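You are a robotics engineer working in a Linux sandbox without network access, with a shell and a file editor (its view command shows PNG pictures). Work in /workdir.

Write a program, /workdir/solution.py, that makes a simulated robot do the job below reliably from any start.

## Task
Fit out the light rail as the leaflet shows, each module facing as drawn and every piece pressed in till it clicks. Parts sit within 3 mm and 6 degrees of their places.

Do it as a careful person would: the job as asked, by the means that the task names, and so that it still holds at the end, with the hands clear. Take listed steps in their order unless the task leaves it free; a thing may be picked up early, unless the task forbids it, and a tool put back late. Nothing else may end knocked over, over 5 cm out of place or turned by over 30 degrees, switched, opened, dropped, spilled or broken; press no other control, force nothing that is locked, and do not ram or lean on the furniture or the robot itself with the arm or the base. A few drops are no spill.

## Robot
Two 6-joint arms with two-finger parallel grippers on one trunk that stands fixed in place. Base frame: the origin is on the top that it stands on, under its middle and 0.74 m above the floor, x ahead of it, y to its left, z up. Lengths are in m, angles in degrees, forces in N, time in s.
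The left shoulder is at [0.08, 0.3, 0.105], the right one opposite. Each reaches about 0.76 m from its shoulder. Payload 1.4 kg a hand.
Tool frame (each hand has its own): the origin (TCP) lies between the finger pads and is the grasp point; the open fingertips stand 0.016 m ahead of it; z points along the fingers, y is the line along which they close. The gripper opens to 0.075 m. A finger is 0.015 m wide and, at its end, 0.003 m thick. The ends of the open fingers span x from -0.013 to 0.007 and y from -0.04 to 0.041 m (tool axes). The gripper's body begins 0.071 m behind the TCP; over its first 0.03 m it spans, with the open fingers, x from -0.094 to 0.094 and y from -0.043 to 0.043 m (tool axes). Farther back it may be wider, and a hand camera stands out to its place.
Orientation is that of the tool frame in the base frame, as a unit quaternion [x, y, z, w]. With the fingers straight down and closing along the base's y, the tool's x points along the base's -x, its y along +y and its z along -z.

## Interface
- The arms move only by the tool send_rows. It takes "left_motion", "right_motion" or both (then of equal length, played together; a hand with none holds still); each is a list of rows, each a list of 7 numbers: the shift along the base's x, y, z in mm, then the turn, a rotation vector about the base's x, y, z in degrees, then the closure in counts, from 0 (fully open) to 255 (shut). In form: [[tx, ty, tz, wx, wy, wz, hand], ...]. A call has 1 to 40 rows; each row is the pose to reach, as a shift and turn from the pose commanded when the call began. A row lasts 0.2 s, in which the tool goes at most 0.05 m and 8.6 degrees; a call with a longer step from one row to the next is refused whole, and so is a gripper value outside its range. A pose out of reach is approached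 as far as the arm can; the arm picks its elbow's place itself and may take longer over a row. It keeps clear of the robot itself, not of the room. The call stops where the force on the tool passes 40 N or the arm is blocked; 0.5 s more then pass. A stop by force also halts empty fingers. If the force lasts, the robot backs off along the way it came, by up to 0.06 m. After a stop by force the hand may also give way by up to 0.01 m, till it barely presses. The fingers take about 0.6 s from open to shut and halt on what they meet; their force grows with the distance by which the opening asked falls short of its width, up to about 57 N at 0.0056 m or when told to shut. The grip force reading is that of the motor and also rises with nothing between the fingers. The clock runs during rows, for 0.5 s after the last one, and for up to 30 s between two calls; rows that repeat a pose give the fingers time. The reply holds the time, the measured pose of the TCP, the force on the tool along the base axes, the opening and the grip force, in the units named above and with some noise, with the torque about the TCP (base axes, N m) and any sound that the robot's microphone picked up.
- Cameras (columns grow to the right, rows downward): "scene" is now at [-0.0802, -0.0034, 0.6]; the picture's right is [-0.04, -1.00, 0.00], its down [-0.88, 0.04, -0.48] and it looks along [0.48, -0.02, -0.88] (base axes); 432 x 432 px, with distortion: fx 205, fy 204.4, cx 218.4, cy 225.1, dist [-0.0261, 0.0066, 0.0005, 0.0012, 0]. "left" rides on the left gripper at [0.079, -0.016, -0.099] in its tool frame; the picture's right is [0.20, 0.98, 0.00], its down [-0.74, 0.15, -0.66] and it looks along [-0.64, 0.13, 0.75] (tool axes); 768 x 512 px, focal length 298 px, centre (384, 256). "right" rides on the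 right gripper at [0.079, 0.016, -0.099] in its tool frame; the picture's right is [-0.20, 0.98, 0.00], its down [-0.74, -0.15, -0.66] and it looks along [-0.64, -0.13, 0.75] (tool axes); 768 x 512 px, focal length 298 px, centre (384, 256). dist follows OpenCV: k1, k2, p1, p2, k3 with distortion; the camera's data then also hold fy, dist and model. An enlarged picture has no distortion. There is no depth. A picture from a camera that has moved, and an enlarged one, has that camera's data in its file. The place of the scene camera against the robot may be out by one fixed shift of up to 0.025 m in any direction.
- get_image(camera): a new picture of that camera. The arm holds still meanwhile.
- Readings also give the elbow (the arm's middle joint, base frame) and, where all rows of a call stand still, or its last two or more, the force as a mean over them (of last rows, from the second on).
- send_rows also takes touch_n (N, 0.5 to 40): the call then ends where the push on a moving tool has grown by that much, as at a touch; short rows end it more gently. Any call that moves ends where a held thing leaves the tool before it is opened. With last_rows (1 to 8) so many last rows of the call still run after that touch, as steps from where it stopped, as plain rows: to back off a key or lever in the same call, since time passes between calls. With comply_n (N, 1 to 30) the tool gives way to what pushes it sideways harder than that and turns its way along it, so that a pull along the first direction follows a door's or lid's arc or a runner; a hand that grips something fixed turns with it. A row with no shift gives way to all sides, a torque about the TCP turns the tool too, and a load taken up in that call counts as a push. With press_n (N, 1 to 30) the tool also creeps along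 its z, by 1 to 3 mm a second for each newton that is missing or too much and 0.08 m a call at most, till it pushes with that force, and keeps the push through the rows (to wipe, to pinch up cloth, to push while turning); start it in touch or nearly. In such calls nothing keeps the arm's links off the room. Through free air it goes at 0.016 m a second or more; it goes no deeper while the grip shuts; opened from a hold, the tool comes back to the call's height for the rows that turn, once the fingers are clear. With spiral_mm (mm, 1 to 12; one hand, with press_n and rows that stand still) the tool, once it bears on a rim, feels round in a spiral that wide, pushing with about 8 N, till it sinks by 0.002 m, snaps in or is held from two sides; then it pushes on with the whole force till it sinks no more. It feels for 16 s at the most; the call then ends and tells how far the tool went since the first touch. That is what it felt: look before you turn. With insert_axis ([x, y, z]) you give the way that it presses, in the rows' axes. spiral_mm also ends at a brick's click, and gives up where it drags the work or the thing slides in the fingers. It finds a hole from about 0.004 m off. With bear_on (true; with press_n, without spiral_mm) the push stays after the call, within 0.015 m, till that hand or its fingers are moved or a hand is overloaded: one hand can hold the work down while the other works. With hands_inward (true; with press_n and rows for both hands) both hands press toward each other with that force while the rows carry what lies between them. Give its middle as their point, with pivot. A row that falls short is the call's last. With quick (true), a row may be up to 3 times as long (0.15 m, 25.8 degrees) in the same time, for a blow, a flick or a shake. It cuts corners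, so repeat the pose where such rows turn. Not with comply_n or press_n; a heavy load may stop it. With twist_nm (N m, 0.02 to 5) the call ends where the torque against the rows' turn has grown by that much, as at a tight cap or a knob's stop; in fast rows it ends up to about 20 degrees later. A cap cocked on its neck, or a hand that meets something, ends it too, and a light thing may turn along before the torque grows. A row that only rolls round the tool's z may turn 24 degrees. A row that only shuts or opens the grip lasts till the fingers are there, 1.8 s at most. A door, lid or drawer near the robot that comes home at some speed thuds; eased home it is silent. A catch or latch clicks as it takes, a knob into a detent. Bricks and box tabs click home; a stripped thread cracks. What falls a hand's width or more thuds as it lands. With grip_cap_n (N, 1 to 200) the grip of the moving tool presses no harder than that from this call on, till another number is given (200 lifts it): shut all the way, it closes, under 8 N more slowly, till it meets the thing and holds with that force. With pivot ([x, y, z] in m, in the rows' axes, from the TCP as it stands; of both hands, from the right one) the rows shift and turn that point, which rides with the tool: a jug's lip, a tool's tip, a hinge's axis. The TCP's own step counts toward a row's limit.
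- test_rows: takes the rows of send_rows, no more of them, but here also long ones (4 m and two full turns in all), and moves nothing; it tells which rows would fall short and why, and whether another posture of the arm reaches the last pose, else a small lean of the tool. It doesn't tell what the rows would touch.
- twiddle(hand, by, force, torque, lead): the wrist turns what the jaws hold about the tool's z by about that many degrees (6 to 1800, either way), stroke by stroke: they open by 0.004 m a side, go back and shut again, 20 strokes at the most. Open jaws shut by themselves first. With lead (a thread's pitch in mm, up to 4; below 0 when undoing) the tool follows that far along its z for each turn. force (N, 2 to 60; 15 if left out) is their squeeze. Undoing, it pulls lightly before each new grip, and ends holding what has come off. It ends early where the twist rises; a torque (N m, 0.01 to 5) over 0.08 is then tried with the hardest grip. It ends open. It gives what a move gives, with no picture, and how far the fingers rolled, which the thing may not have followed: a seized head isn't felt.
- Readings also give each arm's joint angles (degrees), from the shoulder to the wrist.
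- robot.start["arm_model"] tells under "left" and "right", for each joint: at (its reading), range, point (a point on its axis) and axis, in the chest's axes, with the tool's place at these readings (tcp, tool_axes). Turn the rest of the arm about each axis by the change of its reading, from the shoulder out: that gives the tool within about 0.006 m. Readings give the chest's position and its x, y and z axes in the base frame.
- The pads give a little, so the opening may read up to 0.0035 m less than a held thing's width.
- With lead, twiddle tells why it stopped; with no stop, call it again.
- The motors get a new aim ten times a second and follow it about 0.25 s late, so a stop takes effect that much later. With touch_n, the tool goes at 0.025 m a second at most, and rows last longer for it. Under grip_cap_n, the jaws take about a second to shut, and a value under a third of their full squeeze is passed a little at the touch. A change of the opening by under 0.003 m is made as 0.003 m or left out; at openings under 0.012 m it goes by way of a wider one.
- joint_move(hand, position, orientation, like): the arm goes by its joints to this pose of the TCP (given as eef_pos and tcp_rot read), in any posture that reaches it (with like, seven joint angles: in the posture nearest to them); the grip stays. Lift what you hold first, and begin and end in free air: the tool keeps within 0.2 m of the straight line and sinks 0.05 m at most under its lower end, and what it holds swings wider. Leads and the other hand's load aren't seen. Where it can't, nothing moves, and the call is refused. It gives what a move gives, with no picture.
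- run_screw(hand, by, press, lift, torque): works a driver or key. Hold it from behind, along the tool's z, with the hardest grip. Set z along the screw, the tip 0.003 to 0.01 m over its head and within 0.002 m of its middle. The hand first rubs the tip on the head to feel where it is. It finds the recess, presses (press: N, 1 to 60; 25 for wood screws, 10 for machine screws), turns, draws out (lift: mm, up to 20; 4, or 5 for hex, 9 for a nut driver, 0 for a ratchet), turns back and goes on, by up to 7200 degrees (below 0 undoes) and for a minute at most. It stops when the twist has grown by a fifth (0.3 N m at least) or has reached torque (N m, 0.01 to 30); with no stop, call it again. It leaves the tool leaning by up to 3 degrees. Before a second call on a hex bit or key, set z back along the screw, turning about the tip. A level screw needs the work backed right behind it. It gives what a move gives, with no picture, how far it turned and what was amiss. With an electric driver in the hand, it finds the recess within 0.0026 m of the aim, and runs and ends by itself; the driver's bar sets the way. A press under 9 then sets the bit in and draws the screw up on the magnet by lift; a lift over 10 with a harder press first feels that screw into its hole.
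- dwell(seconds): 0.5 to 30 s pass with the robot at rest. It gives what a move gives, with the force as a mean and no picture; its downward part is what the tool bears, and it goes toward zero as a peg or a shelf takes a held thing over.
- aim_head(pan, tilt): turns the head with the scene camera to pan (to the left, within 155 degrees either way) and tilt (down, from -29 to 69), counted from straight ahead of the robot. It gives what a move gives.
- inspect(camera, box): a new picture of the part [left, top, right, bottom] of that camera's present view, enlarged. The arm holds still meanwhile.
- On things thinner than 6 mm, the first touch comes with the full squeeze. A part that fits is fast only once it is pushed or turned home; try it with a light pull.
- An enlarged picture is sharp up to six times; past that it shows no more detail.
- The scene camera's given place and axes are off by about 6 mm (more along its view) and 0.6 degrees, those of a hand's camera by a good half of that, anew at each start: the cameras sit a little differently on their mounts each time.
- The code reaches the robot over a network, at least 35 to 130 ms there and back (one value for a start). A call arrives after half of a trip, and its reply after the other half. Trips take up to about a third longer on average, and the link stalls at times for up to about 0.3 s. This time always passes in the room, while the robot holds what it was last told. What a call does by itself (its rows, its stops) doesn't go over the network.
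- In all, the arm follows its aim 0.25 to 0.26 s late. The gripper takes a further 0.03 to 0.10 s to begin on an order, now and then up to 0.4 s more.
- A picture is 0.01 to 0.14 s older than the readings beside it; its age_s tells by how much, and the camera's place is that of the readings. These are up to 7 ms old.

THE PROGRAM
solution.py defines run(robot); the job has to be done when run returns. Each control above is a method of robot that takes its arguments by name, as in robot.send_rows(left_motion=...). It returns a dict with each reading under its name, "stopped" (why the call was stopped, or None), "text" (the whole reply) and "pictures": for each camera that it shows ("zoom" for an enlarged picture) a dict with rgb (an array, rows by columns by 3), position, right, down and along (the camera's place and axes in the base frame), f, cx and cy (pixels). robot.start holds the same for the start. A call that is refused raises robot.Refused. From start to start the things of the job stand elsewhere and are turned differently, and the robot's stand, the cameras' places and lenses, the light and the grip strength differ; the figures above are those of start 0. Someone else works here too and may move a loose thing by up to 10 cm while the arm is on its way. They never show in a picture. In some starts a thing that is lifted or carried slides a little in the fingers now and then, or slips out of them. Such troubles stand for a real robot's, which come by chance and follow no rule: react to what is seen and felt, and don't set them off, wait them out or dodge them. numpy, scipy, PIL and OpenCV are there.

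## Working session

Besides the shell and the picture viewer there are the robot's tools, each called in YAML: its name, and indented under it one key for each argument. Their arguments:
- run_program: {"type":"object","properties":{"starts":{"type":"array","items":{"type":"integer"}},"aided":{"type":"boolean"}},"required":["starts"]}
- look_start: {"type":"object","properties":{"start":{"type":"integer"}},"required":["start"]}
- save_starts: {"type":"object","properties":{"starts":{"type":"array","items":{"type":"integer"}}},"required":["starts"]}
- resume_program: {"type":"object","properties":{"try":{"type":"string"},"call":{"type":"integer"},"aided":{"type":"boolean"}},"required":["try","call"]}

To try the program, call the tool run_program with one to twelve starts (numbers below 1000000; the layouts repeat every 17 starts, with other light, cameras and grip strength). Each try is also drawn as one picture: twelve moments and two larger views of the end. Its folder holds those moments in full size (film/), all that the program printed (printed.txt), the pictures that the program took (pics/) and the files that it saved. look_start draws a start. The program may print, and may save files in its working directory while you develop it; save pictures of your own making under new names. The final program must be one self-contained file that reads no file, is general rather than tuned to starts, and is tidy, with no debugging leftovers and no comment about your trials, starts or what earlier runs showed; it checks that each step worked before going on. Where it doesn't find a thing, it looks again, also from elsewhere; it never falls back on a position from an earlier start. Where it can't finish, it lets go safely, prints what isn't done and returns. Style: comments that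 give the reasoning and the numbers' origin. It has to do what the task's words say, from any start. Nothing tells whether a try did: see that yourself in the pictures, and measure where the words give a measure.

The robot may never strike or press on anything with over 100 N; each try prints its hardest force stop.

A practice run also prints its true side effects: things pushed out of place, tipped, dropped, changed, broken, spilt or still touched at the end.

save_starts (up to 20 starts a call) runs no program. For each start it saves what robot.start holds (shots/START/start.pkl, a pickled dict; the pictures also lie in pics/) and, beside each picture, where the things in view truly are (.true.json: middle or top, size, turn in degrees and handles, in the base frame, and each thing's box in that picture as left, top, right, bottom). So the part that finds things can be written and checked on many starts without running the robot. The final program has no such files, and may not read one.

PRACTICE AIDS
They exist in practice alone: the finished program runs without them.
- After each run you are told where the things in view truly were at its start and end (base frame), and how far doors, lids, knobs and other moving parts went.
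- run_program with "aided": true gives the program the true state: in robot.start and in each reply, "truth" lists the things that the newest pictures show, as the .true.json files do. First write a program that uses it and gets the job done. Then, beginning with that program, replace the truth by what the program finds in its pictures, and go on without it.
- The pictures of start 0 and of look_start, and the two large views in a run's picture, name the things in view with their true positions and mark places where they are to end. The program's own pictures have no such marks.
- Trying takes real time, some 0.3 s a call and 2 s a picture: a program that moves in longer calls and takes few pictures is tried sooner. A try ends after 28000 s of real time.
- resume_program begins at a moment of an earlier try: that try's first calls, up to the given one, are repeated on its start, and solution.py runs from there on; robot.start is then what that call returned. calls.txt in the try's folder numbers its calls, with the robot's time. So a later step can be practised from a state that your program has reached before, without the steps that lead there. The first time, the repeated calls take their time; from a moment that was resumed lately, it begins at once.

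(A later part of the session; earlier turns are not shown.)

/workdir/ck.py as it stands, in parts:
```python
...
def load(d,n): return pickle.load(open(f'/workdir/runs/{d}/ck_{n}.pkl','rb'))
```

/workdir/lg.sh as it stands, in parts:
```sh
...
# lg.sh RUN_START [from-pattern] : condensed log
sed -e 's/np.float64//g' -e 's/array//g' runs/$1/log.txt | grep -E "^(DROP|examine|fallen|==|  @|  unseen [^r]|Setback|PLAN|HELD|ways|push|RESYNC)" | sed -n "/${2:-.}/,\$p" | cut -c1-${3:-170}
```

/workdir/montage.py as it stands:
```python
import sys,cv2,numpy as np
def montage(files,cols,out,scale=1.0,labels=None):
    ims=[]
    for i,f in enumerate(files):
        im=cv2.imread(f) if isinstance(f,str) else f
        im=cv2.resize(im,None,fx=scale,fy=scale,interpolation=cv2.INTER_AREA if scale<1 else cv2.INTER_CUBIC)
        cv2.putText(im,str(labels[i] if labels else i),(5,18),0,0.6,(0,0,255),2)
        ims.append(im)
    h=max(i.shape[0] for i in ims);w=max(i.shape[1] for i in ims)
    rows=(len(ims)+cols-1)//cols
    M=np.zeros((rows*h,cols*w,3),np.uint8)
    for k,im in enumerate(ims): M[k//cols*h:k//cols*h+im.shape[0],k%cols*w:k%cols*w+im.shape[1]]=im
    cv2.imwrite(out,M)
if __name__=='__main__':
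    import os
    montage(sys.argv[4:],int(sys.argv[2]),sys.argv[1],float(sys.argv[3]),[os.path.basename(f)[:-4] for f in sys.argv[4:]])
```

View /workdir/runs/043_start122/film.png

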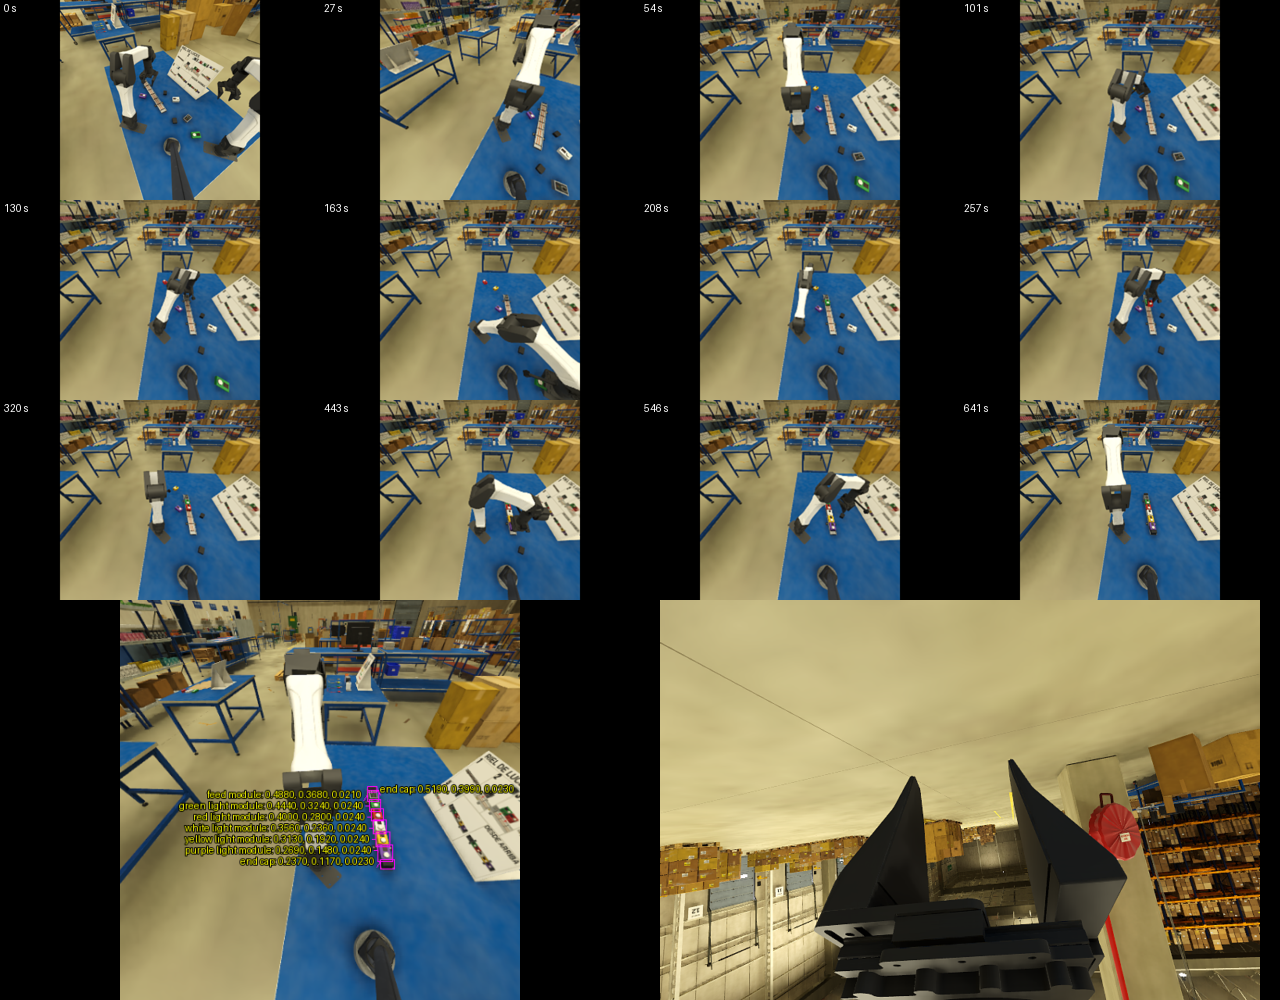

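run_program:
  starts: [125,126,127,128,129,130]
  aided: true

```text
start 125: the program ran to its end; ended at 727 s after 471 calls; force stops 0; side effects: none; picture: runs/044_start125/film.png
truly, at the start (base frame, m): feed module middle [0.38, -0.286, 0.013], turned 92.0 degrees; green light module middle [0.166, -0.496, 0.016], turned -6.0 degrees; red light module middle [0.297, -0.072, 0.016], turned -149.0 degrees; white light module middle [0.327, -0.496, 0.016], turned -45.0 degrees; yellow light module middle [0.21, 0.16, 0.016], turned -138.0 degrees; purple light module middle [0.166, -0.016, 0.016], turned -125.0 degrees; end cap middle [0.294, -0.22, 0.011], turned -12.0 degrees; end cap middle [0.339, 0.043, 0.011], turned 103.0 degrees; light rail leaflet middle [0.572, -0.056, 0.133], turned -97.0 degrees
truly, at the end (base frame, m): feed module middle [0.235, 0.055, 0.021], turned -90.0 degrees; green light module middle [0.235, -0.007, 0.024], turned -90.0 degrees; red light module middle [0.235, -0.069, 0.024], turned -90.0 degrees; end cap middle [0.235, 0.099, 0.023], turned -90.0 degrees; end cap middle [0.235, -0.299, 0.023], turned -90.0 degrees
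DONE {'the right arm stopped: stopped in row 24 (rig': 1} real 525

start 126: the program ran to its end; ended at 761 s after 468 calls; force stops 0; side effects: none; picture: runs/044_start126/film.png
truly, at the start (base frame, m): feed module middle [0.377, 0.07, 0.013], turned -37.0 degrees; green light module middle [0.119, -0.053, 0.016], turned 170.0 degrees; red light module middle [0.082, -0.456, 0.016], turned -164.0 degrees; white light module middle [0.162, 0.126, 0.016], turned 167.0 degrees; yellow light module middle [0.233, -0.612, 0.016], turned 68.0 degrees; purple light module middle [0.002, -0.596, 0.016], turned 141.0 degrees; end cap middle [0.306, -0.291, 0.011], turned 109.0 degrees; end cap middle [0.402, -0.116, 0.011], turned 115.0 degrees
truly, at the end (base frame, m): feed module middle [0.215, -0.405, 0.021], turned 90.0 degrees; green light module middle [0.215, -0.343, 0.025], turned 90.0 degrees; red light module middle [0.215, -0.281, 0.024], turned 90.0 degrees; white light module middle [0.215, -0.219, 0.024], turned 89.0 degrees; yellow light module middle [0.215, -0.157, 0.025], turned 90.0 degrees; purple light module middle [0.215, -0.095, 0.024], turned 90.0 degrees; end cap middle [0.215, -0.449, 0.024], turned 90.0 degrees; end cap middle [0.215, -0.051, 0.023], turned -90.0 degrees
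DONE {"the feed module isn't where it was": 1, 'the left arm stopped: stopped in row 6 (left ': 1} real 524

start 127: the program ran to its end; ended at 748 s after 493 calls; force stops 0; side effects: none; picture: runs/044_start127/film.png
truly, at the start (base frame, m): feed module middle [0.175, 0.062, 0.013], turned -19.0 degrees; green light module middle [0.382, 0.015, 0.016], turned -122.0 degrees; red light module middle [0.46, 0.418, 0.016], turned -138.0 degrees; white light module middle [0.438, 0.225, 0.016], turned 101.0 degrees; yellow light module middle [0.675, 0.348, 0.016], turned 93.0 degrees; purple light module middle [0.284, 0.317, 0.016], turned -77.0 degrees; end cap middle [0.544, 0.288, 0.011], turned 117.0 degrees; end cap middle [0.565, 0.2, 0.011], turned 90.0 degrees; light rail leaflet middle [0.634, -0.018, 0.133], turned -138.0 degrees
truly, at the end (base frame, m): feed module middle [0.488, 0.368, 0.021], turned -135.0 degrees; green light module middle [0.444, 0.324, 0.024], turned -135.0 degrees; red light module middle [0.4, 0.28, 0.024], turned -135.0 degrees; white light module middle [0.357, 0.236, 0.024], turned -135.0 degrees; yellow light module middle [0.313, 0.193, 0.024], turned -135.0 degrees; purple light module middle [0.269, 0.149, 0.024], turned -135.0 degrees; end cap middle [0.238, 0.118, 0.024], turned 45.0 degrees; end cap middle [0.522, 0.402, 0.026], turned -135.0 degrees
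DONE {'the left arm stopped: stopped in row 4 (left ': 1} real 528

start 128: the program ran to its end; ended at 694 s after 493 calls; force stops 1, the hardest at 40 N; side effects: none; picture: runs/044_start128/film.png
truly, at the start (base frame, m): feed module middle [0.264, 0.038, 0.013], turned -30.0 degrees; green light module middle [0.337, -0.062, 0.016], turned 143.0 degrees; red light module middle [0.624, 0.449, 0.016], turned -159.0 degrees; white light module middle [0.056, 0.109, 0.016], turned 73.0 degrees; yellow light module middle [0.598, 0.669, 0.016], turned -44.0 degrees; purple light module middle [0.348, 0.328, 0.016], turned 144.0 degrees; end cap middle [0.425, 0.413, 0.011], turned -54.0 degrees; end cap middle [0.525, 0.278, 0.011], turned -93.0 degrees; light rail leaflet middle [0.645, 0.064, 0.133], turned -154.0 degrees
truly, at the end (base frame, m): feed module middle [0.488, 0.368, 0.021], turned -135.0 degrees; green light module middle [0.444, 0.324, 0.024], turned -135.0 degrees; red light module middle [0.4, 0.28, 0.024], turned -135.0 degrees; white light module middle [0.357, 0.236, 0.024], turned -135.0 degrees; yellow light module middle [0.313, 0.193, 0.024], turned -135.0 degrees; purple light module middle [0.268, 0.148, 0.024], turned -135.0 degrees; end cap middle [0.519, 0.398, 0.023], turned -135.0 degrees; end cap middle [0.238, 0.118, 0.024], turned 45.0 degrees
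DONE {"the fingers don't get round it": 1, "it isn't seen in the fingers": 1, 'the left arm stopped: stopped in row 4 (left ': 1} real 506

start 129: the program ran to its end; ended at 772 s after 501 calls; force stops 0; side effects: none; picture: runs/044_start129/film.png
truly, at the start (base frame, m): feed module middle [0.188, -0.633, 0.013], turned -72.0 degrees; green light module middle [0.346, -0.623, 0.016], turned -26.0 degrees; red light module middle [0.376, -0.205, 0.016], turned -92.0 degrees; white light module middle [0.184, -0.366, 0.016], turned 92.0 degrees; yellow light module middle [0.312, 0.091, 0.016], turned 138.0 degrees; purple light module middle [0.223, 0.154, 0.016], turned -103.0 degrees; end cap middle [0.409, -0.063, 0.011], turned -121.0 degrees; end cap middle [0.372, -0.324, 0.011], turned -158.0 degrees; light rail leaflet middle [0.592, -0.27, 0.133], turned -86.0 degrees
truly, at the end (base frame, m): feed module middle [0.235, -0.045, 0.021], turned -90.0 degrees; green light module middle [0.235, -0.107, 0.024], turned -90.0 degrees; red light module middle [0.235, -0.169, 0.024], turned -90.0 degrees; white light module middle [0.235, -0.231, 0.024], turned -90.0 degrees; yellow light module middle [0.235, -0.293, 0.024], turned -90.0 degrees; purple light module middle [0.235, -0.355, 0.024], turned -90.0 degrees; end cap middle [0.235, -0.001, 0.023], turned 90.0 degrees; end cap middle [0.235, -0.399, 0.023], turned 90.0 degrees
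DONE {"the feed module isn't where it was": 1} real 536

start 130: the program ran to its end; ended at 651 s after 442 calls; force stops 0; side effects: none; picture: runs/044_start130/film.png
truly, at the start (base frame, m): feed module middle [0.321, -0.093, 0.013], turned -8.0 degrees; red light module middle [0.296, -0.003, 0.016], turned 62.0 degrees; white light module middle [0.384, -0.011, 0.016], turned 9.0 degrees; yellow light module middle [0.168, 0.037, 0.016], turned -88.0 degrees; purple light module middle [0.325, 0.092, 0.016], turned 89.0 degrees; end cap middle [0.413, 0.145, 0.011], turned -29.0 degrees; end cap middle [0.355, -0.468, 0.011], turned 124.0 degrees; light rail leaflet middle [0.581, -0.015, 0.133], turned -85.0 degrees
truly, at the end (base frame, m): feed module middle [0.235, 0.055, 0.021], turned -90.0 degrees; green light module middle [0.235, -0.007, 0.024], turned -90.0 degrees; red light module middle [0.235, -0.069, 0.024], turned -90.0 degrees; white light module middle [0.235, -0.131, 0.024], turned -90.0 degrees; yellow light module middle [0.235, -0.193, 0.024], turned -90.0 degrees; purple light module middle [0.235, -0.255, 0.024], turned -90.0 degrees; end cap middle [0.235, 0.099, 0.023], turned 90.0 degrees; end cap middle [0.235, -0.299, 0.024], turned 90.0 degrees
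DONE {} real 474
```

```bash
cd /workdir && sed -n 30,56p runs/043_start122/log.txt | cut -c1-200; ls runs/043_start122/*.jpg; cat fv.py captilt.py
```

```text
miss [-1.66 0.44 12.52 | 0.26 0.46 0.36]
miss [0.69 -0.61 11.78 | 0.00 -0.00 0.01]
miss [-0.34 0.15 5.44 | 0.18 0.58 -0.02]
press False [0.7, -0.2, 10.3] [-0.17 -0.00 4.51 | 0.12 0.48 -0.12]
['heard: snap']
press True [-1.5, 0.2, 11.2] [0.44 -0.44 -0.51 | -0.28 0.03 0.13]
== green module True call 131 clock 191 real 131
ways [113  48  48  -9] 0.94 0.19
PLAN red module left False 5.4 tilt 40 40 elbow [ 42. 128.] spare [19.  9.]
take [ 1.17 -1.76  3.23]
take [ 1.37 -1.79 -0.3 ]
grip 0.0405 56.1
sight red module False 0.52 17 moved [0.87 0.38 -0.37 | -2.32 0.29 1.12] sig [1.93 0.82 1.92 | 0.68 2.19 0.69]
sight red module False 0.59 16 moved [-18.07 0.71 5.10 | -0.81 5.52 1.59] sig [4.66 0.82 4.65 | 0.68 8.75 0.69]
sight red module False 0.54 22 moved [2.04 0.05 -3.72 | -2.66 7.10 0.09] sig [10.08 0.82 10.08 | 0.68 28.37 0.69]
  unseen red module 147
  @call 147
Setback: it isn't seen in the fingers
HELD False 3.6 [310. 550.  13.] 40
sight red module False 0.55 18 moved [1.35 0.30 -0.38 | -2.32 -0.28 0.67] sig [1.93 0.82 1.92 | 0.68 2.19 0.69]
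sight red module True 0.71 20 moved [-17.13 0.66 5.03 | -1.36 5.10 1.24] sig [4.66 0.82 4.65 | 0.68 8.75 0.69]
put 3.489382744233986 [-1.70 0.91 3.45 | 0.00 0.00 0.00]
PLAN red module left True 1.2 tilt 0 0 elbow [102.  91.] spare [84.  6.]
take [ 0.27 -0.6  -1.01]
grip 0.0391 56.2
hold [-1.03 0.02 -0.46 | 0.21 -0.07 0.12]
HELD True 1.0 [403.08 276.67  20.  ] 0
runs/043_start122/fail_147_red.jpg
# python fv.py out cols scale x0,y0,x1,y1 files... (crop in original pixels of 2x fail pictures)
import sys,cv2,os
out,cols,scale,c=sys.argv[1:5];fs=[]
for f in sys.argv[5:]:
    im=cv2.imread(f)
    if c!='-': x0,y0,x1,y1=[2*int(v) for v in c.split(',')];im=im[y0:y1,x0:x1]
    im=(255*(im/255.)**0.75).astype('uint8');n='/tmp/'+f.split('start')[-1].replace('/fail','').replace('.jpg','')[:14]+'.png';cv2.imwrite(n,im);fs.append(n)
os.system('python /workdir/montage.py /workdir/v/%s.png %s %s '%(out,cols,scale)+' '.join(fs))
# last true tilt of the caps in each run
import pickle,sys,glob,numpy as np
for d in sorted(sum([glob.glob('/workdir/runs/%s*'%a) for a in sys.argv[1:]],[])):
    f=open(d+'/replay.pkl','rb');caps={};F=0;txt=set()
    while True:
        try: name,a,r=pickle.load(f)
        except EOFError: break
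        for t in r.get('truth',[]):
            if t['name'].startswith('end') and 0.0215<t['centre'][2]<0.0245: caps[tuple(np.round(t['centre'][:2],1))]=t.get('tilt')
        for s in('left','right'):
            if s+'_ft_force' in r: F=max(F,np.linalg.norm(r[s+'_ft_force']))
        txt|={l[:50] for l in r.get('text','').split('\n') if 'heard' in l}
    print(d[-12:],list(caps.values()),round(F),txt)
```

```bash
cd /workdir && sed -e 's/np.float64//g' -e 's/array//g' runs/044_start127/log.txt | sed -n '/== purple/,$p' | cut -c1-200; python captilt.py 044; for s in 125 126 128; do echo "--- $s"; grep -n -B7 -A3 "@call" runs/044_start$s/log.txt | sed -e 's/np.float64//g' -e 's/array//g' | cut -c1-220; done
```

```text
== purple module True call 334 clock 495 real 355
ribs 10.05 0.87 0.8 0.6 0.19
PLAN first end cap left False 7.9 tilt 20 20 elbow [62. 95.] spare [39. 36.]
take [0.33 0.63 2.66]
take [1.62 0.26 0.75]
grip 0.0299 50.3
HELD False 7.4 [ 130. -110.   11.] 21
put -0.30327526243063146 [0.39 0.07 -0.30 | 0.00 0.00 0.00]
PLAN first end cap left False 4.6 tilt 40 -42 elbow [ 84. 110.] spare [21. 37.]
take [-0.83 -1.4  -0.04]
grip 0.039 50.0
HELD False 3.3 [130.   -50.    16.66] -41
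put 0.8266304186473548 [0.18 0.04 0.83 | 0.00 0.00 0.00]
PLAN first end cap left True 0.2 tilt 15 15 elbow [101.  69.] spare [18.  9.]
take [ 0.11 -0.7   1.73]
take [-0.08 -2.92  0.96]
take [-0.94  0.39 -1.83]
grip 0.039 50.0
HELD True 0.3 [505.7  399.13  22.5 ] 15
sight rail True 0.78 106 moved [1.61 3.55 1.92 | 0.67 -0.04 0.30] sig [5.05 6.25 3.77 | 0.87 0.82 1.25]
sight rail False 0.78 106 moved [1.61 3.54 1.91 | 0.64 -0.04 0.31] sig [10.34 11.61 10.83 | 1.69 1.93 2.02]
sight rail True 0.72 114 moved [1.90 2.29 1.34 | 0.05 -0.36 -0.11] sig [1.60 1.81 1.64 | 0.59 0.50 0.57]
sight rail False 0.73 115 moved [1.90 2.30 1.32 | 0.13 -0.45 -0.13] sig [8.92 9.75 10.28 | 1.56 1.82 1.69]
miss [-1.24 -2.64 31.62 | -0.77 -0.11 -0.05]
sight rail True 0.71 115 moved [0.52 0.47 0.29 | 0.04 -0.36 -0.05] sig [1.17 1.37 1.10 | 0.51 0.43 0.43]
sight rail False 0.74 119 moved [0.47 0.45 0.24 | 0.13 -0.45 -0.04] sig [8.89 9.68 10.21 | 1.53 1.80 1.65]
miss [0.11 -1.11 34.54 | -0.22 -0.30 -0.09]
sight rail True 0.77 130 moved [-1.56 -2.39 -1.01 | 0.11 -0.03 0.34] sig [1.67 1.96 1.65 | 0.51 0.47 0.48]
sight rail False 0.78 133 moved [-1.56 -2.42 -1.00 | 0.03 -0.01 0.38] sig [8.70 9.55 10.30 | 1.53 1.81 1.66]
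miss [-0.01 1.70 10.87 | 0.08 0.38 -0.24]
sight rail True 0.74 125 moved [0.01 -0.30 -0.48 | -0.00 -0.05 -0.02] sig [1.20 1.43 1.13 | 0.46 0.42 0.42]
sight rail False 0.74 125 moved [0.00 -0.31 -0.50 | 0.05 -0.07 -0.02] sig [8.65 9.51 10.23 | 1.52 1.79 1.65]
miss [-0.48 2.17 14.63 | 0.12 0.38 -0.13]
sight rail True 0.75 129 moved [-0.16 -0.16 -0.05 | 0.05 0.05 -0.00] sig [1.12 1.34 1.04 | 0.44 0.40 0.40]
sight rail False 0.76 131 moved [-0.17 -0.16 -0.05 | 0.10 0.07 -0.01] sig [8.63 9.47 10.22 | 1.51 1.79 1.64]
miss [-0.40 0.50 12.29 | 0.18 0.13 -0.14]
sight rail True 0.79 139 moved [0.88 0.62 -1.25 | 0.12 -0.14 -0.13] sig [1.57 1.82 1.62 | 0.46 0.45 0.45]
sight rail False 0.78 138 moved [0.88 0.62 -1.28 | 0.09 -0.14 -0.13] sig [8.61 9.47 10.30 | 1.52 1.80 1.65]
miss [1.53 -0.79 4.96 | 0.06 -0.04 -0.05]
press False [-2.2, -0.9, 6.9] [1.45 -1.03 3.96 | -0.03 0.00 0.07]
press False [-1.3, -0.5, 13.2] [1.21 -1.31 3.38 | -0.07 -0.11 0.07]
press False [-1.3, -1.0, 15.3] [1.43 -1.74 2.12 | -0.16 -0.32 0.08]
press False [1.3, 0.5, 20.9] [1.43 -1.88 1.42 | -0.16 -0.32 0.08]
press False [0.7, -0.3, 23.1] [2.88 -2.73 -0.91 | -0.40 -0.60 0.07]
press False [-0.9, -0.4, 25.8] [3.64 -3.24 -4.14 | -0.53 -0.91 0.09]
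press False [1.0, 0.4, 28.7] [4.06 -3.73 -7.55 | -0.82 -1.29 0.12]
  @call 416
sight rail True 0.75 126 moved [0.10 0.41 0.92 | 0.14 0.10 -0.06] sig [2.69 3.00 3.10 | 0.59 0.64 0.61]
sight rail False 0.76 129 moved [0.11 0.39 0.92 | 0.05 0.10 -0.03] sig [8.85 9.74 10.62 | 1.56 1.86 1.71]
miss [-3.78 -0.21 0.77 | 0.18 0.99 -0.00]
== first end cap True call 420 clock 632 real 449
ribs 7.59 0.95 0.8 0.5 0.18
PLAN second end cap left False 8.0 tilt 15 15 elbow [ 65. 138.] spare [27. 15.]
RESYNC [10.31 3.78 12.98 | -1.55 2.32 -0.03]
take [-0.14 -3.11  6.06]
take [ 0.11 -2.12  2.15]
take [-0.11 -0.69 -2.2 ]
take [-0.32  0.54 -0.98]
grip 0.0299 49.3
HELD False 7.7 [-50. 130.  11.] 15
put -1.3070008497879093 [0.79 1.19 -1.31 | 0.00 0.00 0.00]
PLAN second end cap left False 5.1 tilt -25 49 elbow [111. 149.] spare [30. 36.]
sight second end cap True 0.72 39 moved [-0.88 0.42 -0.18 | 0.01 -0.16 -0.40] sig [1.30 1.31 1.38 | 0.68 0.71 0.76]
sight second end cap False 0.65 35 moved [-0.60 0.36 -0.20 | -0.25 -0.17 -0.23] sig [1.30 8.58 8.60 | 11.33 0.71 0.76]
sight second end cap False 0.72 39 moved [-0.93 0.39 -0.17 | -0.09 -0.27 -0.37] sig [4.99 10.26 11.72 | 11.44 2.02 1.47]
take [ 0.24 -0.08  0.65]
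grip 0.0393 49.6
HELD False 4.0 [130.    70.    17.51] 49
sight second end cap True 0.62 8 moved [-0.27 0.00 -0.33 | -0.07 0.08 0.03] sig [1.24 0.77 0.78 | 0.57 1.35 0.66]
put -0.9157343846185017 [-0.09 -0.29 -0.92 | 0.00 0.00 0.00]
PLAN second end cap left True 0.1 tilt 10 10 elbow [127. 125.] spare [13.  9.]
take [ 0.76 -0.06  0.14]
grip 0.0393 49.9
HELD True 0.2 [224.23 117.56  22.5 ] 10
sight rail True 0.79 137 moved [0.40 0.50 0.11 | 0.03 -0.24 -0.01] sig [1.35 1.33 1.16 | 0.53 0.49 0.49]
sight rail False 0.79 137 moved [0.40 0.49 0.11 | 0.04 -0.25 -0.02] sig [6.79 9.27 6.76 | 2.03 1.25 1.66]
miss [-0.37 0.16 35.81 | -0.27 -0.25 -0.10]
sight rail True 0.74 133 moved [0.82 -0.18 0.22 | -0.15 -0.04 -0.32] sig [1.42 1.46 1.20 | 0.52 0.46 0.47]
sight rail False 0.76 135 moved [0.84 -0.20 0.22 | -0.20 -0.08 -0.35] sig [6.51 8.99 6.66 | 2.03 1.23 1.66]
miss [-0.37 -0.02 11.49 | 0.08 0.02 0.25]
sight rail True 0.76 139 moved [-0.65 -0.07 -0.13 | -0.14 -0.22 0.25] sig [1.36 1.46 1.21 | 0.50 0.46 0.46]
sight rail False 0.76 138 moved [-0.64 -0.06 -0.14 | -0.20 -0.23 0.27] sig [6.40 8.91 6.65 | 2.03 1.23 1.65]
miss [-0.30 -0.30 4.71 | -0.15 0.17 0.22]
press False [-1.3, -0.2, 9.9] [-0.71 0.04 2.94 | 0.00 0.23 0.21]
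press False [-0.3, -0.7, 10.3] [-0.70 0.33 1.94 | 0.00 0.23 0.21]
press False [-0.5, -0.7, 16.0] [-1.19 0.51 1.56 | 0.09 0.44 0.21]
['heard: snap']
press True [0.3, -0.4, 18.1] [-1.83 0.96 -2.69 | 0.28 0.61 0.09]
== second end cap True call 491 clock 740 real 525
044_start125 [17, 0, 0] 21 {'heard: snap'}
044_start126 [16, 1, 17, 0] 18 {'heard: snap'}
044_start127 [16, 0] 29 {'heard: snap'}
044_start128 [0, 9, 0] 20 {'heard: snap'}
044_start129 [9, 0, 9, 0] 20 {'heard: snap'}
044_start130 [0, 0] 20 {'heard: snap'}
--- 125
139-press True [0.6, 0.8, 20.0] [-0.27 -1.60 -3.60 | -0.50 -0.31 0.20]
140-== first end cap True call 339 clock 507 real 382
141-ribs 9.15 1.24 0.9 0.5 0.18
142-PLAN second end cap right False 4.4 tilt 45 -37 elbow [108. 118.] spare [32. 84.]
143-take [-0.08 -0.02  0.85]
144-grip 0.039 50.9
145-HELD False 3.0 [  10.   -590.     16.65] -37
146:  @call 354
147-Setback: the right arm stopped: stopped in row 24 (right hand): the held thing left the tool; the commanded pose is now the measured one
148-  unseen rail 359
149-  unseen rail 362
--- 126
8-== survey call 86 clock 166 real 122
9-ways [142  74  74  74] 0.99 0.17
10-PLAN feed module left False 2.6 tilt 5 5 elbow [84. 97.] spare [81. 22.]
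11-sight feed module False 0.03 4 moved [-2.78 5.51 -2.87 | -0.18 0.10 0.89] sig [6.60 7.63 6.20 | 1.07 0.92 1.78]
12-sight feed module False 0.16 21 moved [19.25 27.00 -4.48 | -0.32 -0.63 -1.33] sig [10.75 11.41 6.20 | 1.07 0.92 11.45]
13-sight feed module False 0.97 122 moved [52.87 27.21 -5.55 | -0.50 0.53 1.40] sig [14.02 14.49 10.57 | 1.56 2.16 11.56]
14-  unseen feed module 93
15:  @call 93
16-Setback: the feed module isn't where it was
17-  unseen rail 98
18-  unseen rail 102
19-examine feed module [0.42 0.06 0.01] [((0.93), 132, ([424.84,  51.31,  15.42]), 1), ((0.99), 141, ([421.54,  54.51,   9.14]), 1)]
20-fallen True [0.00 0.00 -3.86 | -0.93 0.72 -0.00]
21-ways [130  74  74  62] 0.86 0.17
22-PLAN feed module left False 2.7 tilt 10 10 elbow [71. 75.] spare [79. 53.]
23-take [-0.34 -0.26  0.93]
24-grip 0.0389 58.1
25:  @call 115
26-Setback: the left arm stopped: stopped in row 6 (left hand): the held thing left the tool; the commanded pose is now the measured one
27-  unseen rail 120
28-  unseen rail 123
--- 128
64-sight red module False 0.79 88 moved [0.05 -0.08 0.06 | -0.19 -0.03 0.16] sig [11.18 14.85 13.39 | 1.23 1.98 11.43]
65-take [ 1.97 -0.03  2.93]
66-take [-1.77 -0.39 -6.48]
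67-sight red module True 0.79 88 moved [-0.11 -0.29 0.25 | 0.01 -0.01 0.11] sig [1.09 1.93 1.37 | 0.42 0.39 0.46]
68-sight red module False 0.79 88 moved [-0.12 -0.29 0.26 | -0.02 0.02 0.11] sig [8.55 8.70 1.37 | 0.42 0.39 11.32]
69-sight red module False 0.79 88 moved [-0.12 -0.29 0.26 | -0.01 0.01 0.11] sig [11.18 14.87 13.42 | 1.23 1.98 11.43]
70-take [-0.4   0.06  0.57]
71:  @call 178
72-Setback: the fingers don't get round it
73-PLAN red module left True 3.2 tilt 35 35 elbow [ 56. 121.] spare [14.  5.]
74-sight red module True 0.79 88 moved [-1.01 -1.73 -0.23 | -0.12 0.02 0.31] sig [1.19 2.17 1.62 | 0.46 0.41 0.50]
--
105-sight rail True 0.72 76 moved [-0.33 0.02 -0.11 | 0.07 0.05 0.00] sig [1.16 1.12 0.95 | 0.49 0.36 0.37]
106-sight rail False 0.73 77 moved [-0.33 0.02 -0.10 | 0.13 0.05 -0.00] sig [7.54 9.07 8.77 | 1.94 1.42 1.56]
107-miss [0.81 -0.24 11.48 | -0.15 -0.07 -0.00]
108-sight red module False 0.58 40 moved [-0.42 -0.16 -0.15 | -0.17 0.02 0.12] sig [0.80 0.71 0.76 | 0.43 0.61 0.46]
109-sight red module False 0.56 38 moved [-0.38 -0.14 -0.14 | -0.17 0.01 0.00] sig [4.31 0.71 4.30 | 0.43 8.50 0.46]
110-sight red module False 0.12 8 moved [1.19 0.29 -12.77 | 0.15 -1.77 -0.15] sig [9.93 0.71 9.93 | 0.43 28.29 0.46]
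111-  unseen red module 204
112:  @call 204
113-Setback: it isn't seen in the fingers
114-HELD True 3.0 [399.62 277.2   20.  ] 35
115-sight red module True 0.7 56 moved [0.52 0.11 0.26 | 0.15 0.14 -0.04] sig [0.80 0.71 0.76 | 0.43 0.61 0.46]
--
149-sight rail False 0.78 118 moved [0.61 0.14 -0.87 | 0.09 -0.17 -0.15] sig [7.54 9.05 8.80 | 1.94 1.43 1.57]
150-miss [-1.06 -0.18 5.42 | 0.12 0.18 0.20]
151-press False [-0.8, 0.9, 9.2] [0.24 0.70 4.51 | 0.15 0.13 -0.07]
152-press False [-0.2, -1.0, 13.9] [0.64 0.13 3.65 | -0.07 -0.17 0.06]
153-press False [-0.4, -1.4, 16.4] [1.27 -0.82 2.73 | -0.12 -0.27 0.07]
154-press False [-1.4, -0.5, 20.3] [2.38 -1.81 1.26 | -0.45 -0.55 -0.14]
155-['heard: snap']
156:  @call 227
157-== red module True call 230 clock 316 real 248
158-ways [120  74  74  29] 0.99 0.19
159-PLAN white module left True 1.0 tilt 10 10 elbow [138. 113.] spare [6. 6.]
```

View /workdir/runs/044_start127/film.png

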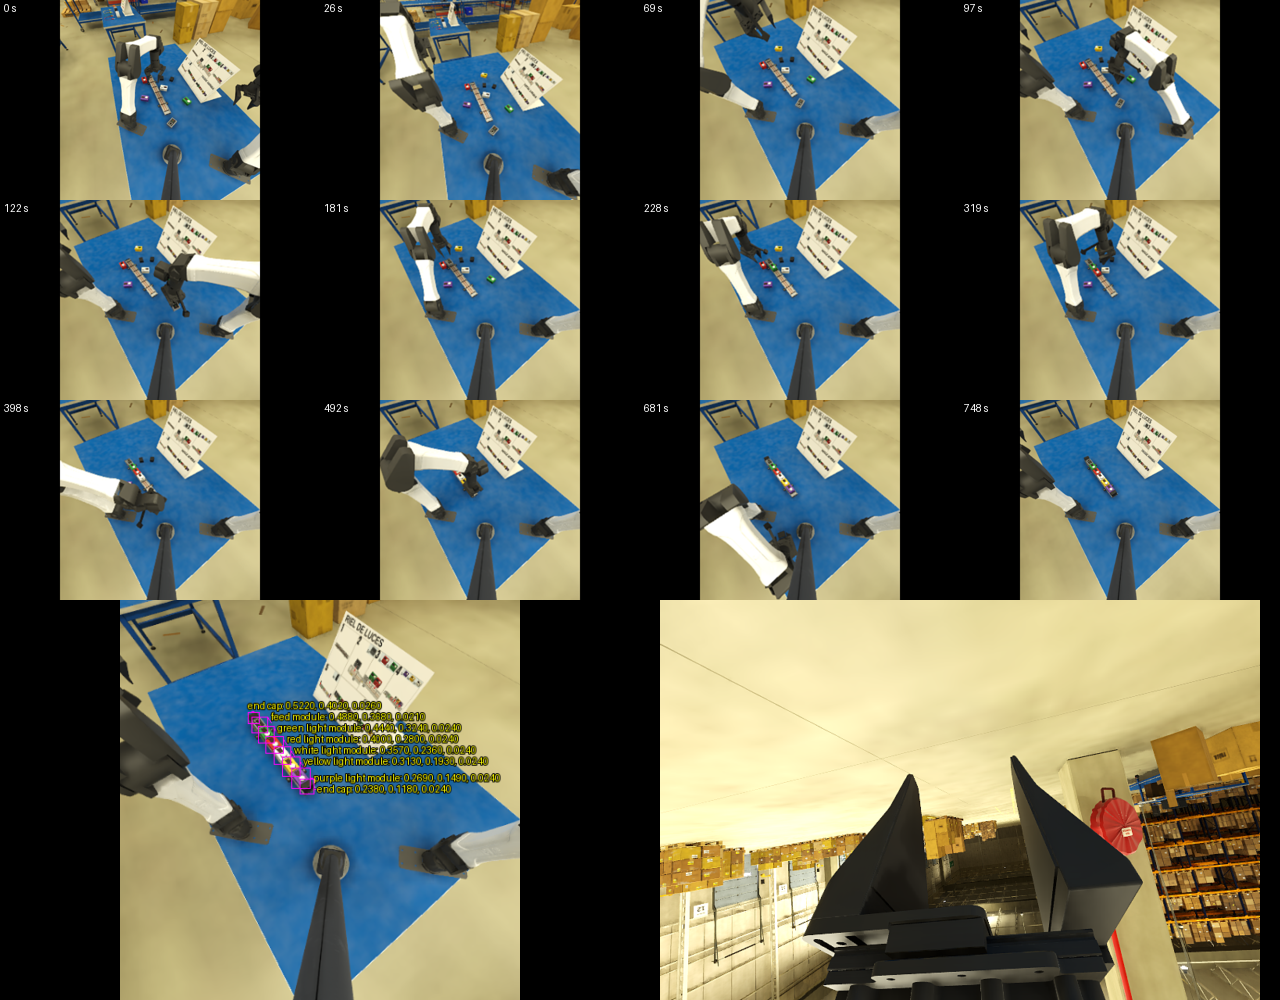

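```bash
cd /workdir && cat rr.py rp.py ck.py; ls runs/044_start127 | head -30; sed -n 395,422p runs/044_start127/calls.txt | cut -c1-200
```

```text
import pickle,sys,numpy as np
f=open('/workdir/runs/%s/replay.pkl'%sys.argv[1],'rb');n=-1;want=set(map(int,sys.argv[2:]))
while True:
    try: name,a,r=pickle.load(f)
    except EOFError: break
    n+='refused' not in r
    if n in want:
        print(n,name,{k:(len(v),np.round(v[-1],1).tolist()) if isinstance(v,list) and isinstance(v[0],list) else v for k,v in a.items()})
        print('   ',r.get('stopped'),'|',[l for l in r.get('text','').split('\n') if not any(k in l for k in('torque','chest','head pan','truth','gripper_w','grasp_f','tcp_rot','clock'))][:12])
# replay: python rp.py RUNDIR CKPT|- out call1,call2.. [crop x0 y0 x1 y1] ; draws all known things on those pictures
exec(open('/workdir/dev.py').read())
src=open('/workdir/exp.py').read();exec(src)
LEVEL=int(os.environ.get('L',0))
d,ck,out,calls=sys.argv[1:5];calls=list(map(int,calls.split(',')));crop=list(map(int,sys.argv[5:9]))
OUT=sys.stdout;T0=time.time();checkpoint(None,'')
fake=Fake(d,max(calls)+1);ims={}
old=World.sight
def s(self,picture,thing,**o):
    r=old(self,picture,thing,**o)
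    if fake.k in calls:
        im=bgr(picture);k=3 if crop else 1
        im=cv2.resize(im,None,fx=k,fy=k,interpolation=cv2.INTER_CUBIC)
        for t in (*self.parts,self.rail,self.leaflet):
            if t.spot:
                e=visible_edges(t,t.spot.T,picture,self.boxes(t,*self.rail.fitted() if t is self.rail else ()))
                if len(e['at']):
                    for u in picture.pixels(apply(t.spot.T,e['at'])): cv2.circle(im,tuple(((u+.5)*k-.5).round().astype(int).tolist()),1,(0,255,0) if t is self.rail else (255,0,255),-1)
        if crop: im=im[crop[1]*k:crop[3]*k,crop[0]*k:crop[2]*k]
        ims[fake.k]=im
    return r
World.sight=s
try:
    if ck!='-':
        w=pickle.load(open(f'{d}/ck_{ck}.pkl' if '/' not in ck else ck,'rb'));w.link.robot=Recorder(fake);w.link.robot.n=int(ck.split("_")[-1].split(".")[0]);fake.k=(int(ck)-int(os.environ.get('O',0))) if '/' not in ck else 0
        go_on(w)
    else: run(fake)
except Diverged as e: print('diverged',e)
fs=[]
for i,im in ims.items(): cv2.imwrite(f'/tmp/{i}.png',im);fs.append(f'/tmp/{i}.png')
if fs: os.system('python /workdir/montage.py /workdir/v/%s.png %d %s '%(out,min(len(fs),int(os.environ.get('C',2))),os.environ.get('S',0.8))+' '.join(fs))
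# helpers: load a checkpoint
exec(open('/workdir/dev.py').read());exec(open('/workdir/exp.py').read())
LEVEL=int(os.environ.get('L',0));OUT=sys.stdout;T0=time.time();checkpoint(None,'')
def load(d,n): return pickle.load(open(f'/workdir/runs/{d}/ck_{n}.pkl','rb'))
calls.txt
ck_115.pkl
ck_150.pkl
ck_205.pkl
ck_243.pkl
ck_302.pkl
ck_334.pkl
ck_420.pkl
ck_491.pkl
ck_62.pkl
film
film.png
log.txt
pics
printed.txt
replay.pkl
solution.py
395 596.7 s get_image
396 598.7 s send_rows
397 598.9 s get_image
398 601.3 s send_rows
399 602.9 s send_rows
400 603.1 s get_image
401 605.5 s send_rows
402 605.6 s get_image
403 608.0 s send_rows
404 608.1 s get_image
405 611.1 s send_rows
406 612.5 s send_rows
407 612.7 s get_image
408 614.9 s send_rows
409 616.4 s send_rows
410 617.8 s send_rows
411 619.3 s send_rows
412 620.7 s send_rows
413 622.2 s send_rows
414 623.6 s send_rows
415 625.4 s send_rows
416 626.6 s dwell
417 627.7 s send_rows
418 627.9 s get_image
419 630.2 s send_rows
420 632.0 s send_rows
421 635.6 s send_rows
422 635.8 s get_image
```

```bash
cd /workdir && cat > /tmp/t1.py <<'EOF'
import pickle,numpy as np,sys
np.set_printoptions(precision=4,suppress=True,linewidth=200)
f=open('/workdir/runs/044_start127/replay.pkl','rb');n=0
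while True:
    try: name,a,r=pickle.load(f)
    except EOFError: break
    if 380<=n<=425 or n>488:
        caps=[{k:v for k,v in t.items() if k in('centre','tilt','turn','turned','yaw')} for t in r.get('truth',[]) if t['name'].startswith('end')]
        print(n,name,r.get('stopped'),r.get('left_ft_force'),r.get('left_gripper_width'),caps)
    n+=1
EOF
python /tmp/t1.py
```

```text
380 send_rows None [-0.2, 0.4, 0.7] 0.0562 [{'centre': [0.544, 0.288, 0.011], 'yaw': 117.0, 'tilt': 90}, {'centre': [0.152, -0.048, 0.016], 'yaw': 31.0, 'tilt': 0}]
381 get_image None None None [{'centre': [0.544, 0.288, 0.011], 'yaw': 117.0, 'tilt': 90}, {'centre': [0.152, -0.048, 0.016], 'yaw': 31.0, 'tilt': 0}]
382 send_rows None [0.9, 0.8, 1.3] 0.0562 [{'centre': [0.544, 0.288, 0.011], 'yaw': 117.0, 'tilt': 90}, {'centre': [0.152, -0.048, 0.016], 'yaw': 31.0, 'tilt': 0}]
383 get_image None None None [{'centre': [0.544, 0.288, 0.011], 'yaw': 117.0, 'tilt': 90}, {'centre': [0.152, -0.048, 0.016], 'yaw': 31.0, 'tilt': 0}]
384 send_rows None [-0.1, 0.5, 0.8] 0.0562 [{'centre': [0.544, 0.288, 0.011], 'yaw': 117.0, 'tilt': 90}, {'centre': [0.152, -0.048, 0.016], 'yaw': 31.0, 'tilt': 0}]
385 get_image None None None [{'centre': [0.544, 0.288, 0.011], 'yaw': 117.0, 'tilt': 90}, {'centre': [0.152, -0.048, 0.016], 'yaw': 31.0, 'tilt': 0}]
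386 send_rows None [0.6, -1.1, 0.7] 0.0562 [{'centre': [0.544, 0.288, 0.011], 'yaw': 117.0, 'tilt': 90}, {'centre': [0.152, -0.048, 0.016], 'yaw': 31.0, 'tilt': 0}]
387 get_image None None None [{'centre': [0.544, 0.288, 0.011], 'yaw': 117.0, 'tilt': 90}, {'centre': [0.152, -0.048, 0.016], 'yaw': 31.0, 'tilt': 0}]
388 send_rows None [0.1, -0.7, 2.5] 0.039 [{'centre': [0.544, 0.288, 0.011], 'yaw': 117.0, 'tilt': 90}, {'centre': [0.151, -0.047, 0.016], 'yaw': 31.0, 'tilt': 0}]
389 send_rows None [-1.0, -0.3, -2.4] 0.039 [{'centre': [0.544, 0.288, 0.011], 'yaw': 117.0, 'tilt': 90}, {'centre': [0.155, -0.042, 0.063], 'yaw': 30.0, 'tilt': 0}]
390 get_image None None None [{'centre': [0.544, 0.288, 0.011], 'yaw': 117.0, 'tilt': 90}, {'centre': [0.155, -0.042, 0.063], 'yaw': 30.0, 'tilt': 0}]
391 send_rows None [-2.8, -0.4, -1.1] 0.039 [{'centre': [0.544, 0.288, 0.011], 'yaw': 117.0, 'tilt': 90}, {'centre': [0.461, 0.177, 0.079], 'yaw': 156.0, 'tilt': 5}]
392 send_rows None [-2.4, -0.1, -0.6] 0.039 [{'centre': [0.544, 0.288, 0.011], 'yaw': 117.0, 'tilt': 90}, {'centre': [0.518, 0.402, 0.075], 'yaw': -136.0, 'tilt': 1}]
393 get_image None None None [{'centre': [0.544, 0.288, 0.011], 'yaw': 117.0, 'tilt': 90}, {'centre': [0.518, 0.402, 0.075], 'yaw': -136.0, 'tilt': 1}]
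394 send_rows None [3.4, 1.5, 0.0] 0.039 [{'centre': [0.544, 0.288, 0.011], 'yaw': 117.0, 'tilt': 90}, {'centre': [0.518, 0.401, 0.056], 'yaw': -135.0, 'tilt': 0}]
395 get_image None None None [{'centre': [0.544, 0.288, 0.011], 'yaw': 117.0, 'tilt': 90}, {'centre': [0.518, 0.401, 0.056], 'yaw': -135.0, 'tilt': 0}]
396 send_rows None [1.3, 1.1, -1.6] 0.039 [{'centre': [0.544, 0.288, 0.011], 'yaw': 117.0, 'tilt': 90}, {'centre': [0.518, 0.399, 0.059], 'yaw': -135.0, 'tilt': 0}]
397 get_image None None None [{'centre': [0.544, 0.288, 0.011], 'yaw': 117.0, 'tilt': 90}, {'centre': [0.518, 0.399, 0.059], 'yaw': -135.0, 'tilt': 0}]
398 send_rows None [3.4, 1.5, 0.3] 0.039 [{'centre': [0.544, 0.288, 0.011], 'yaw': 117.0, 'tilt': 90}, {'centre': [0.519, 0.398, 0.039], 'yaw': -135.0, 'tilt': 0}]
399 send_rows None [1.4, -1.1, 0.8] 0.039 [{'centre': [0.544, 0.288, 0.011], 'yaw': 117.0, 'tilt': 90}, {'centre': [0.52, 0.397, 0.036], 'yaw': -135.0, 'tilt': 1}]
400 get_image None None None [{'centre': [0.544, 0.288, 0.011], 'yaw': 117.0, 'tilt': 90}, {'centre': [0.52, 0.397, 0.036], 'yaw': -135.0, 'tilt': 1}]
401 send_rows None [-0.3, -1.2, -0.3] 0.039 [{'centre': [0.544, 0.288, 0.011], 'yaw': 117.0, 'tilt': 90}, {'centre': [0.521, 0.397, 0.039], 'yaw': -135.0, 'tilt': 1}]
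402 get_image None None None [{'centre': [0.544, 0.288, 0.011], 'yaw': 117.0, 'tilt': 90}, {'centre': [0.521, 0.397, 0.039], 'yaw': -135.0, 'tilt': 1}]
403 send_rows None [-0.9, -0.2, 1.2] 0.039 [{'centre': [0.544, 0.288, 0.011], 'yaw': 117.0, 'tilt': 90}, {'centre': [0.519, 0.398, 0.037], 'yaw': -135.0, 'tilt': 1}]
404 get_image None None None [{'centre': [0.544, 0.288, 0.011], 'yaw': 117.0, 'tilt': 90}, {'centre': [0.519, 0.398, 0.037], 'yaw': -135.0, 'tilt': 1}]
405 send_rows None [0.6, -0.1, 2.8] 0.039 [{'centre': [0.544, 0.288, 0.011], 'yaw': 117.0, 'tilt': 90}, {'centre': [0.517, 0.398, 0.03], 'yaw': -135.0, 'tilt': 0}]
406 send_rows None [0.4, 0.4, 5.9] 0.039 [{'centre': [0.544, 0.288, 0.011], 'yaw': 117.0, 'tilt': 90}, {'centre': [0.517, 0.398, 0.03], 'yaw': -135.0, 'tilt': 0}]
407 get_image None None None [{'centre': [0.544, 0.288, 0.011], 'yaw': 117.0, 'tilt': 90}, {'centre': [0.517, 0.398, 0.03], 'yaw': -135.0, 'tilt': 0}]
408 send_rows None [-2.2, -0.9, 6.9] 0.039 [{'centre': [0.544, 0.288, 0.011], 'yaw': 117.0, 'tilt': 90}, {'centre': [0.517, 0.398, 0.03], 'yaw': -135.0, 'tilt': 0}]
409 send_rows None [-1.3, -0.5, 13.2] 0.039 [{'centre': [0.544, 0.288, 0.011], 'yaw': 117.0, 'tilt': 90}, {'centre': [0.517, 0.398, 0.03], 'yaw': -135.0, 'tilt': 0}]
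410 send_rows None [-1.3, -1.0, 15.3] 0.039 [{'centre': [0.544, 0.288, 0.011], 'yaw': 117.0, 'tilt': 90}, {'centre': [0.517, 0.398, 0.03], 'yaw': -135.0, 'tilt': 0}]
411 send_rows None [1.3, 0.5, 20.9] 0.039 [{'centre': [0.544, 0.288, 0.011], 'yaw': 117.0, 'tilt': 90}, {'centre': [0.517, 0.398, 0.03], 'yaw': -135.0, 'tilt': 0}]
412 send_rows None [0.7, -0.3, 23.1] 0.039 [{'centre': [0.544, 0.288, 0.011], 'yaw': 117.0, 'tilt': 90}, {'centre': [0.517, 0.398, 0.03], 'yaw': -135.0, 'tilt': 0}]
413 send_rows None [-0.9, -0.4, 25.8] 0.039 [{'centre': [0.544, 0.288, 0.011], 'yaw': 117.0, 'tilt': 90}, {'centre': [0.517, 0.398, 0.029], 'yaw': -135.0, 'tilt': 1}]
414 send_rows None [1.0, 0.4, 28.7] 0.039 [{'centre': [0.544, 0.288, 0.011], 'yaw': 117.0, 'tilt': 90}, {'centre': [0.517, 0.398, 0.029], 'yaw': -135.0, 'tilt': 1}]
415 send_rows stopped in row 4 (left hand): the arm was blocked; the commanded pose is now the measured one [1.5, 0.2, 1.4] 0.039 [{'centre': [0.544, 0.288, 0.011], 'yaw': 117.0, 'tilt': 90}, {'centre': [0.52, 0.4, 0.027], 'yaw': -135.0, 'tilt': 12}]
416 dwell None [0.7, 0.5, 2.0] 0.039 [{'centre': [0.544, 0.288, 0.011], 'yaw': 117.0, 'tilt': 90}, {'centre': [0.52, 0.4, 0.027], 'yaw': -135.0, 'tilt': 12}]
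417 send_rows None [0.2, 0.0, 2.2] 0.039 [{'centre': [0.544, 0.288, 0.011], 'yaw': 117.0, 'tilt': 90}, {'centre': [0.52, 0.4, 0.027], 'yaw': -135.0, 'tilt': 12}]
418 get_image None None None [{'centre': [0.544, 0.288, 0.011], 'yaw': 117.0, 'tilt': 90}, {'centre': [0.52, 0.4, 0.027], 'yaw': -135.0, 'tilt': 12}]
419 send_rows None [-0.4, -0.4, 1.0] 0.0481 [{'centre': [0.544, 0.288, 0.011], 'yaw': 117.0, 'tilt': 90}, {'centre': [0.522, 0.402, 0.026], 'yaw': -135.0, 'tilt': 26}]
420 send_rows None [-3.4, -0.3, -1.1] 0.0481 [{'centre': [0.544, 0.288, 0.011], 'yaw': 117.0, 'tilt': 90}, {'centre': [0.522, 0.402, 0.026], 'yaw': -135.0, 'tilt': 27}]
421 send_rows None [-0.7, -0.4, 0.5] 0.0481 [{'centre': [0.544, 0.288, 0.011], 'yaw': 117.0, 'tilt': 90}, {'centre': [0.522, 0.402, 0.026], 'yaw': -135.0, 'tilt': 27}]
422 get_image None None None [{'centre': [0.544, 0.288, 0.011], 'yaw': 117.0, 'tilt': 90}, {'centre': [0.522, 0.402, 0.026], 'yaw': -135.0, 'tilt': 27}]
423 inspect None None None [{'centre': [0.544, 0.288, 0.011], 'yaw': 117.0, 'tilt': 90}, {'centre': [0.522, 0.402, 0.026], 'yaw': -135.0, 'tilt': 27}]
424 send_rows None [-1.9, -0.4, -0.1] 0.0481 [{'centre': [0.544, 0.288, 0.011], 'yaw': 117.0, 'tilt': 90}, {'centre': [0.522, 0.402, 0.026], 'yaw': -135.0, 'tilt': 27}]
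425 send_rows None [-0.1, 0.1, -0.2] 0.0481 [{'centre': [0.544, 0.288, 0.011], 'yaw': 117.0, 'tilt': 90}, {'centre': [0.522, 0.402, 0.026], 'yaw': -135.0, 'tilt': 27}]
489 send_rows None [-0.3, -1.3, 0.4] 0.0393 [{'centre': [0.238, 0.118, 0.023], 'yaw': 45.0, 'tilt': 1}, {'centre': [0.522, 0.402, 0.026], 'yaw': -135.0, 'tilt': 27}]
490 send_rows None [-1.2, 0.0, -1.3] 0.0481 [{'centre': [0.238, 0.118, 0.024], 'yaw': 45.0, 'tilt': 0}, {'centre': [0.522, 0.402, 0.026], 'yaw': -135.0, 'tilt': 27}]
491 send_rows None [-0.4, -0.3, -1.4] 0.0481 [{'centre': [0.238, 0.118, 0.024], 'yaw': 45.0, 'tilt': 0}, {'centre': [0.522, 0.402, 0.026], 'yaw': -135.0, 'tilt': 27}]
492 send_rows None [0.1, -1.1, -0.6] 0.0481 [{'centre': [0.238, 0.118, 0.024], 'yaw': 45.0, 'tilt': 0}, {'centre': [0.522, 0.402, 0.026], 'yaw': -135.0, 'tilt': 27}]
493 send_rows None [-0.3, 0.3, 0.3] 0.0481 [{'centre': [0.238, 0.118, 0.024], 'yaw': 45.0, 'tilt': 0}, {'centre': [0.522, 0.402, 0.026], 'yaw': -135.0, 'tilt': 27}]
```

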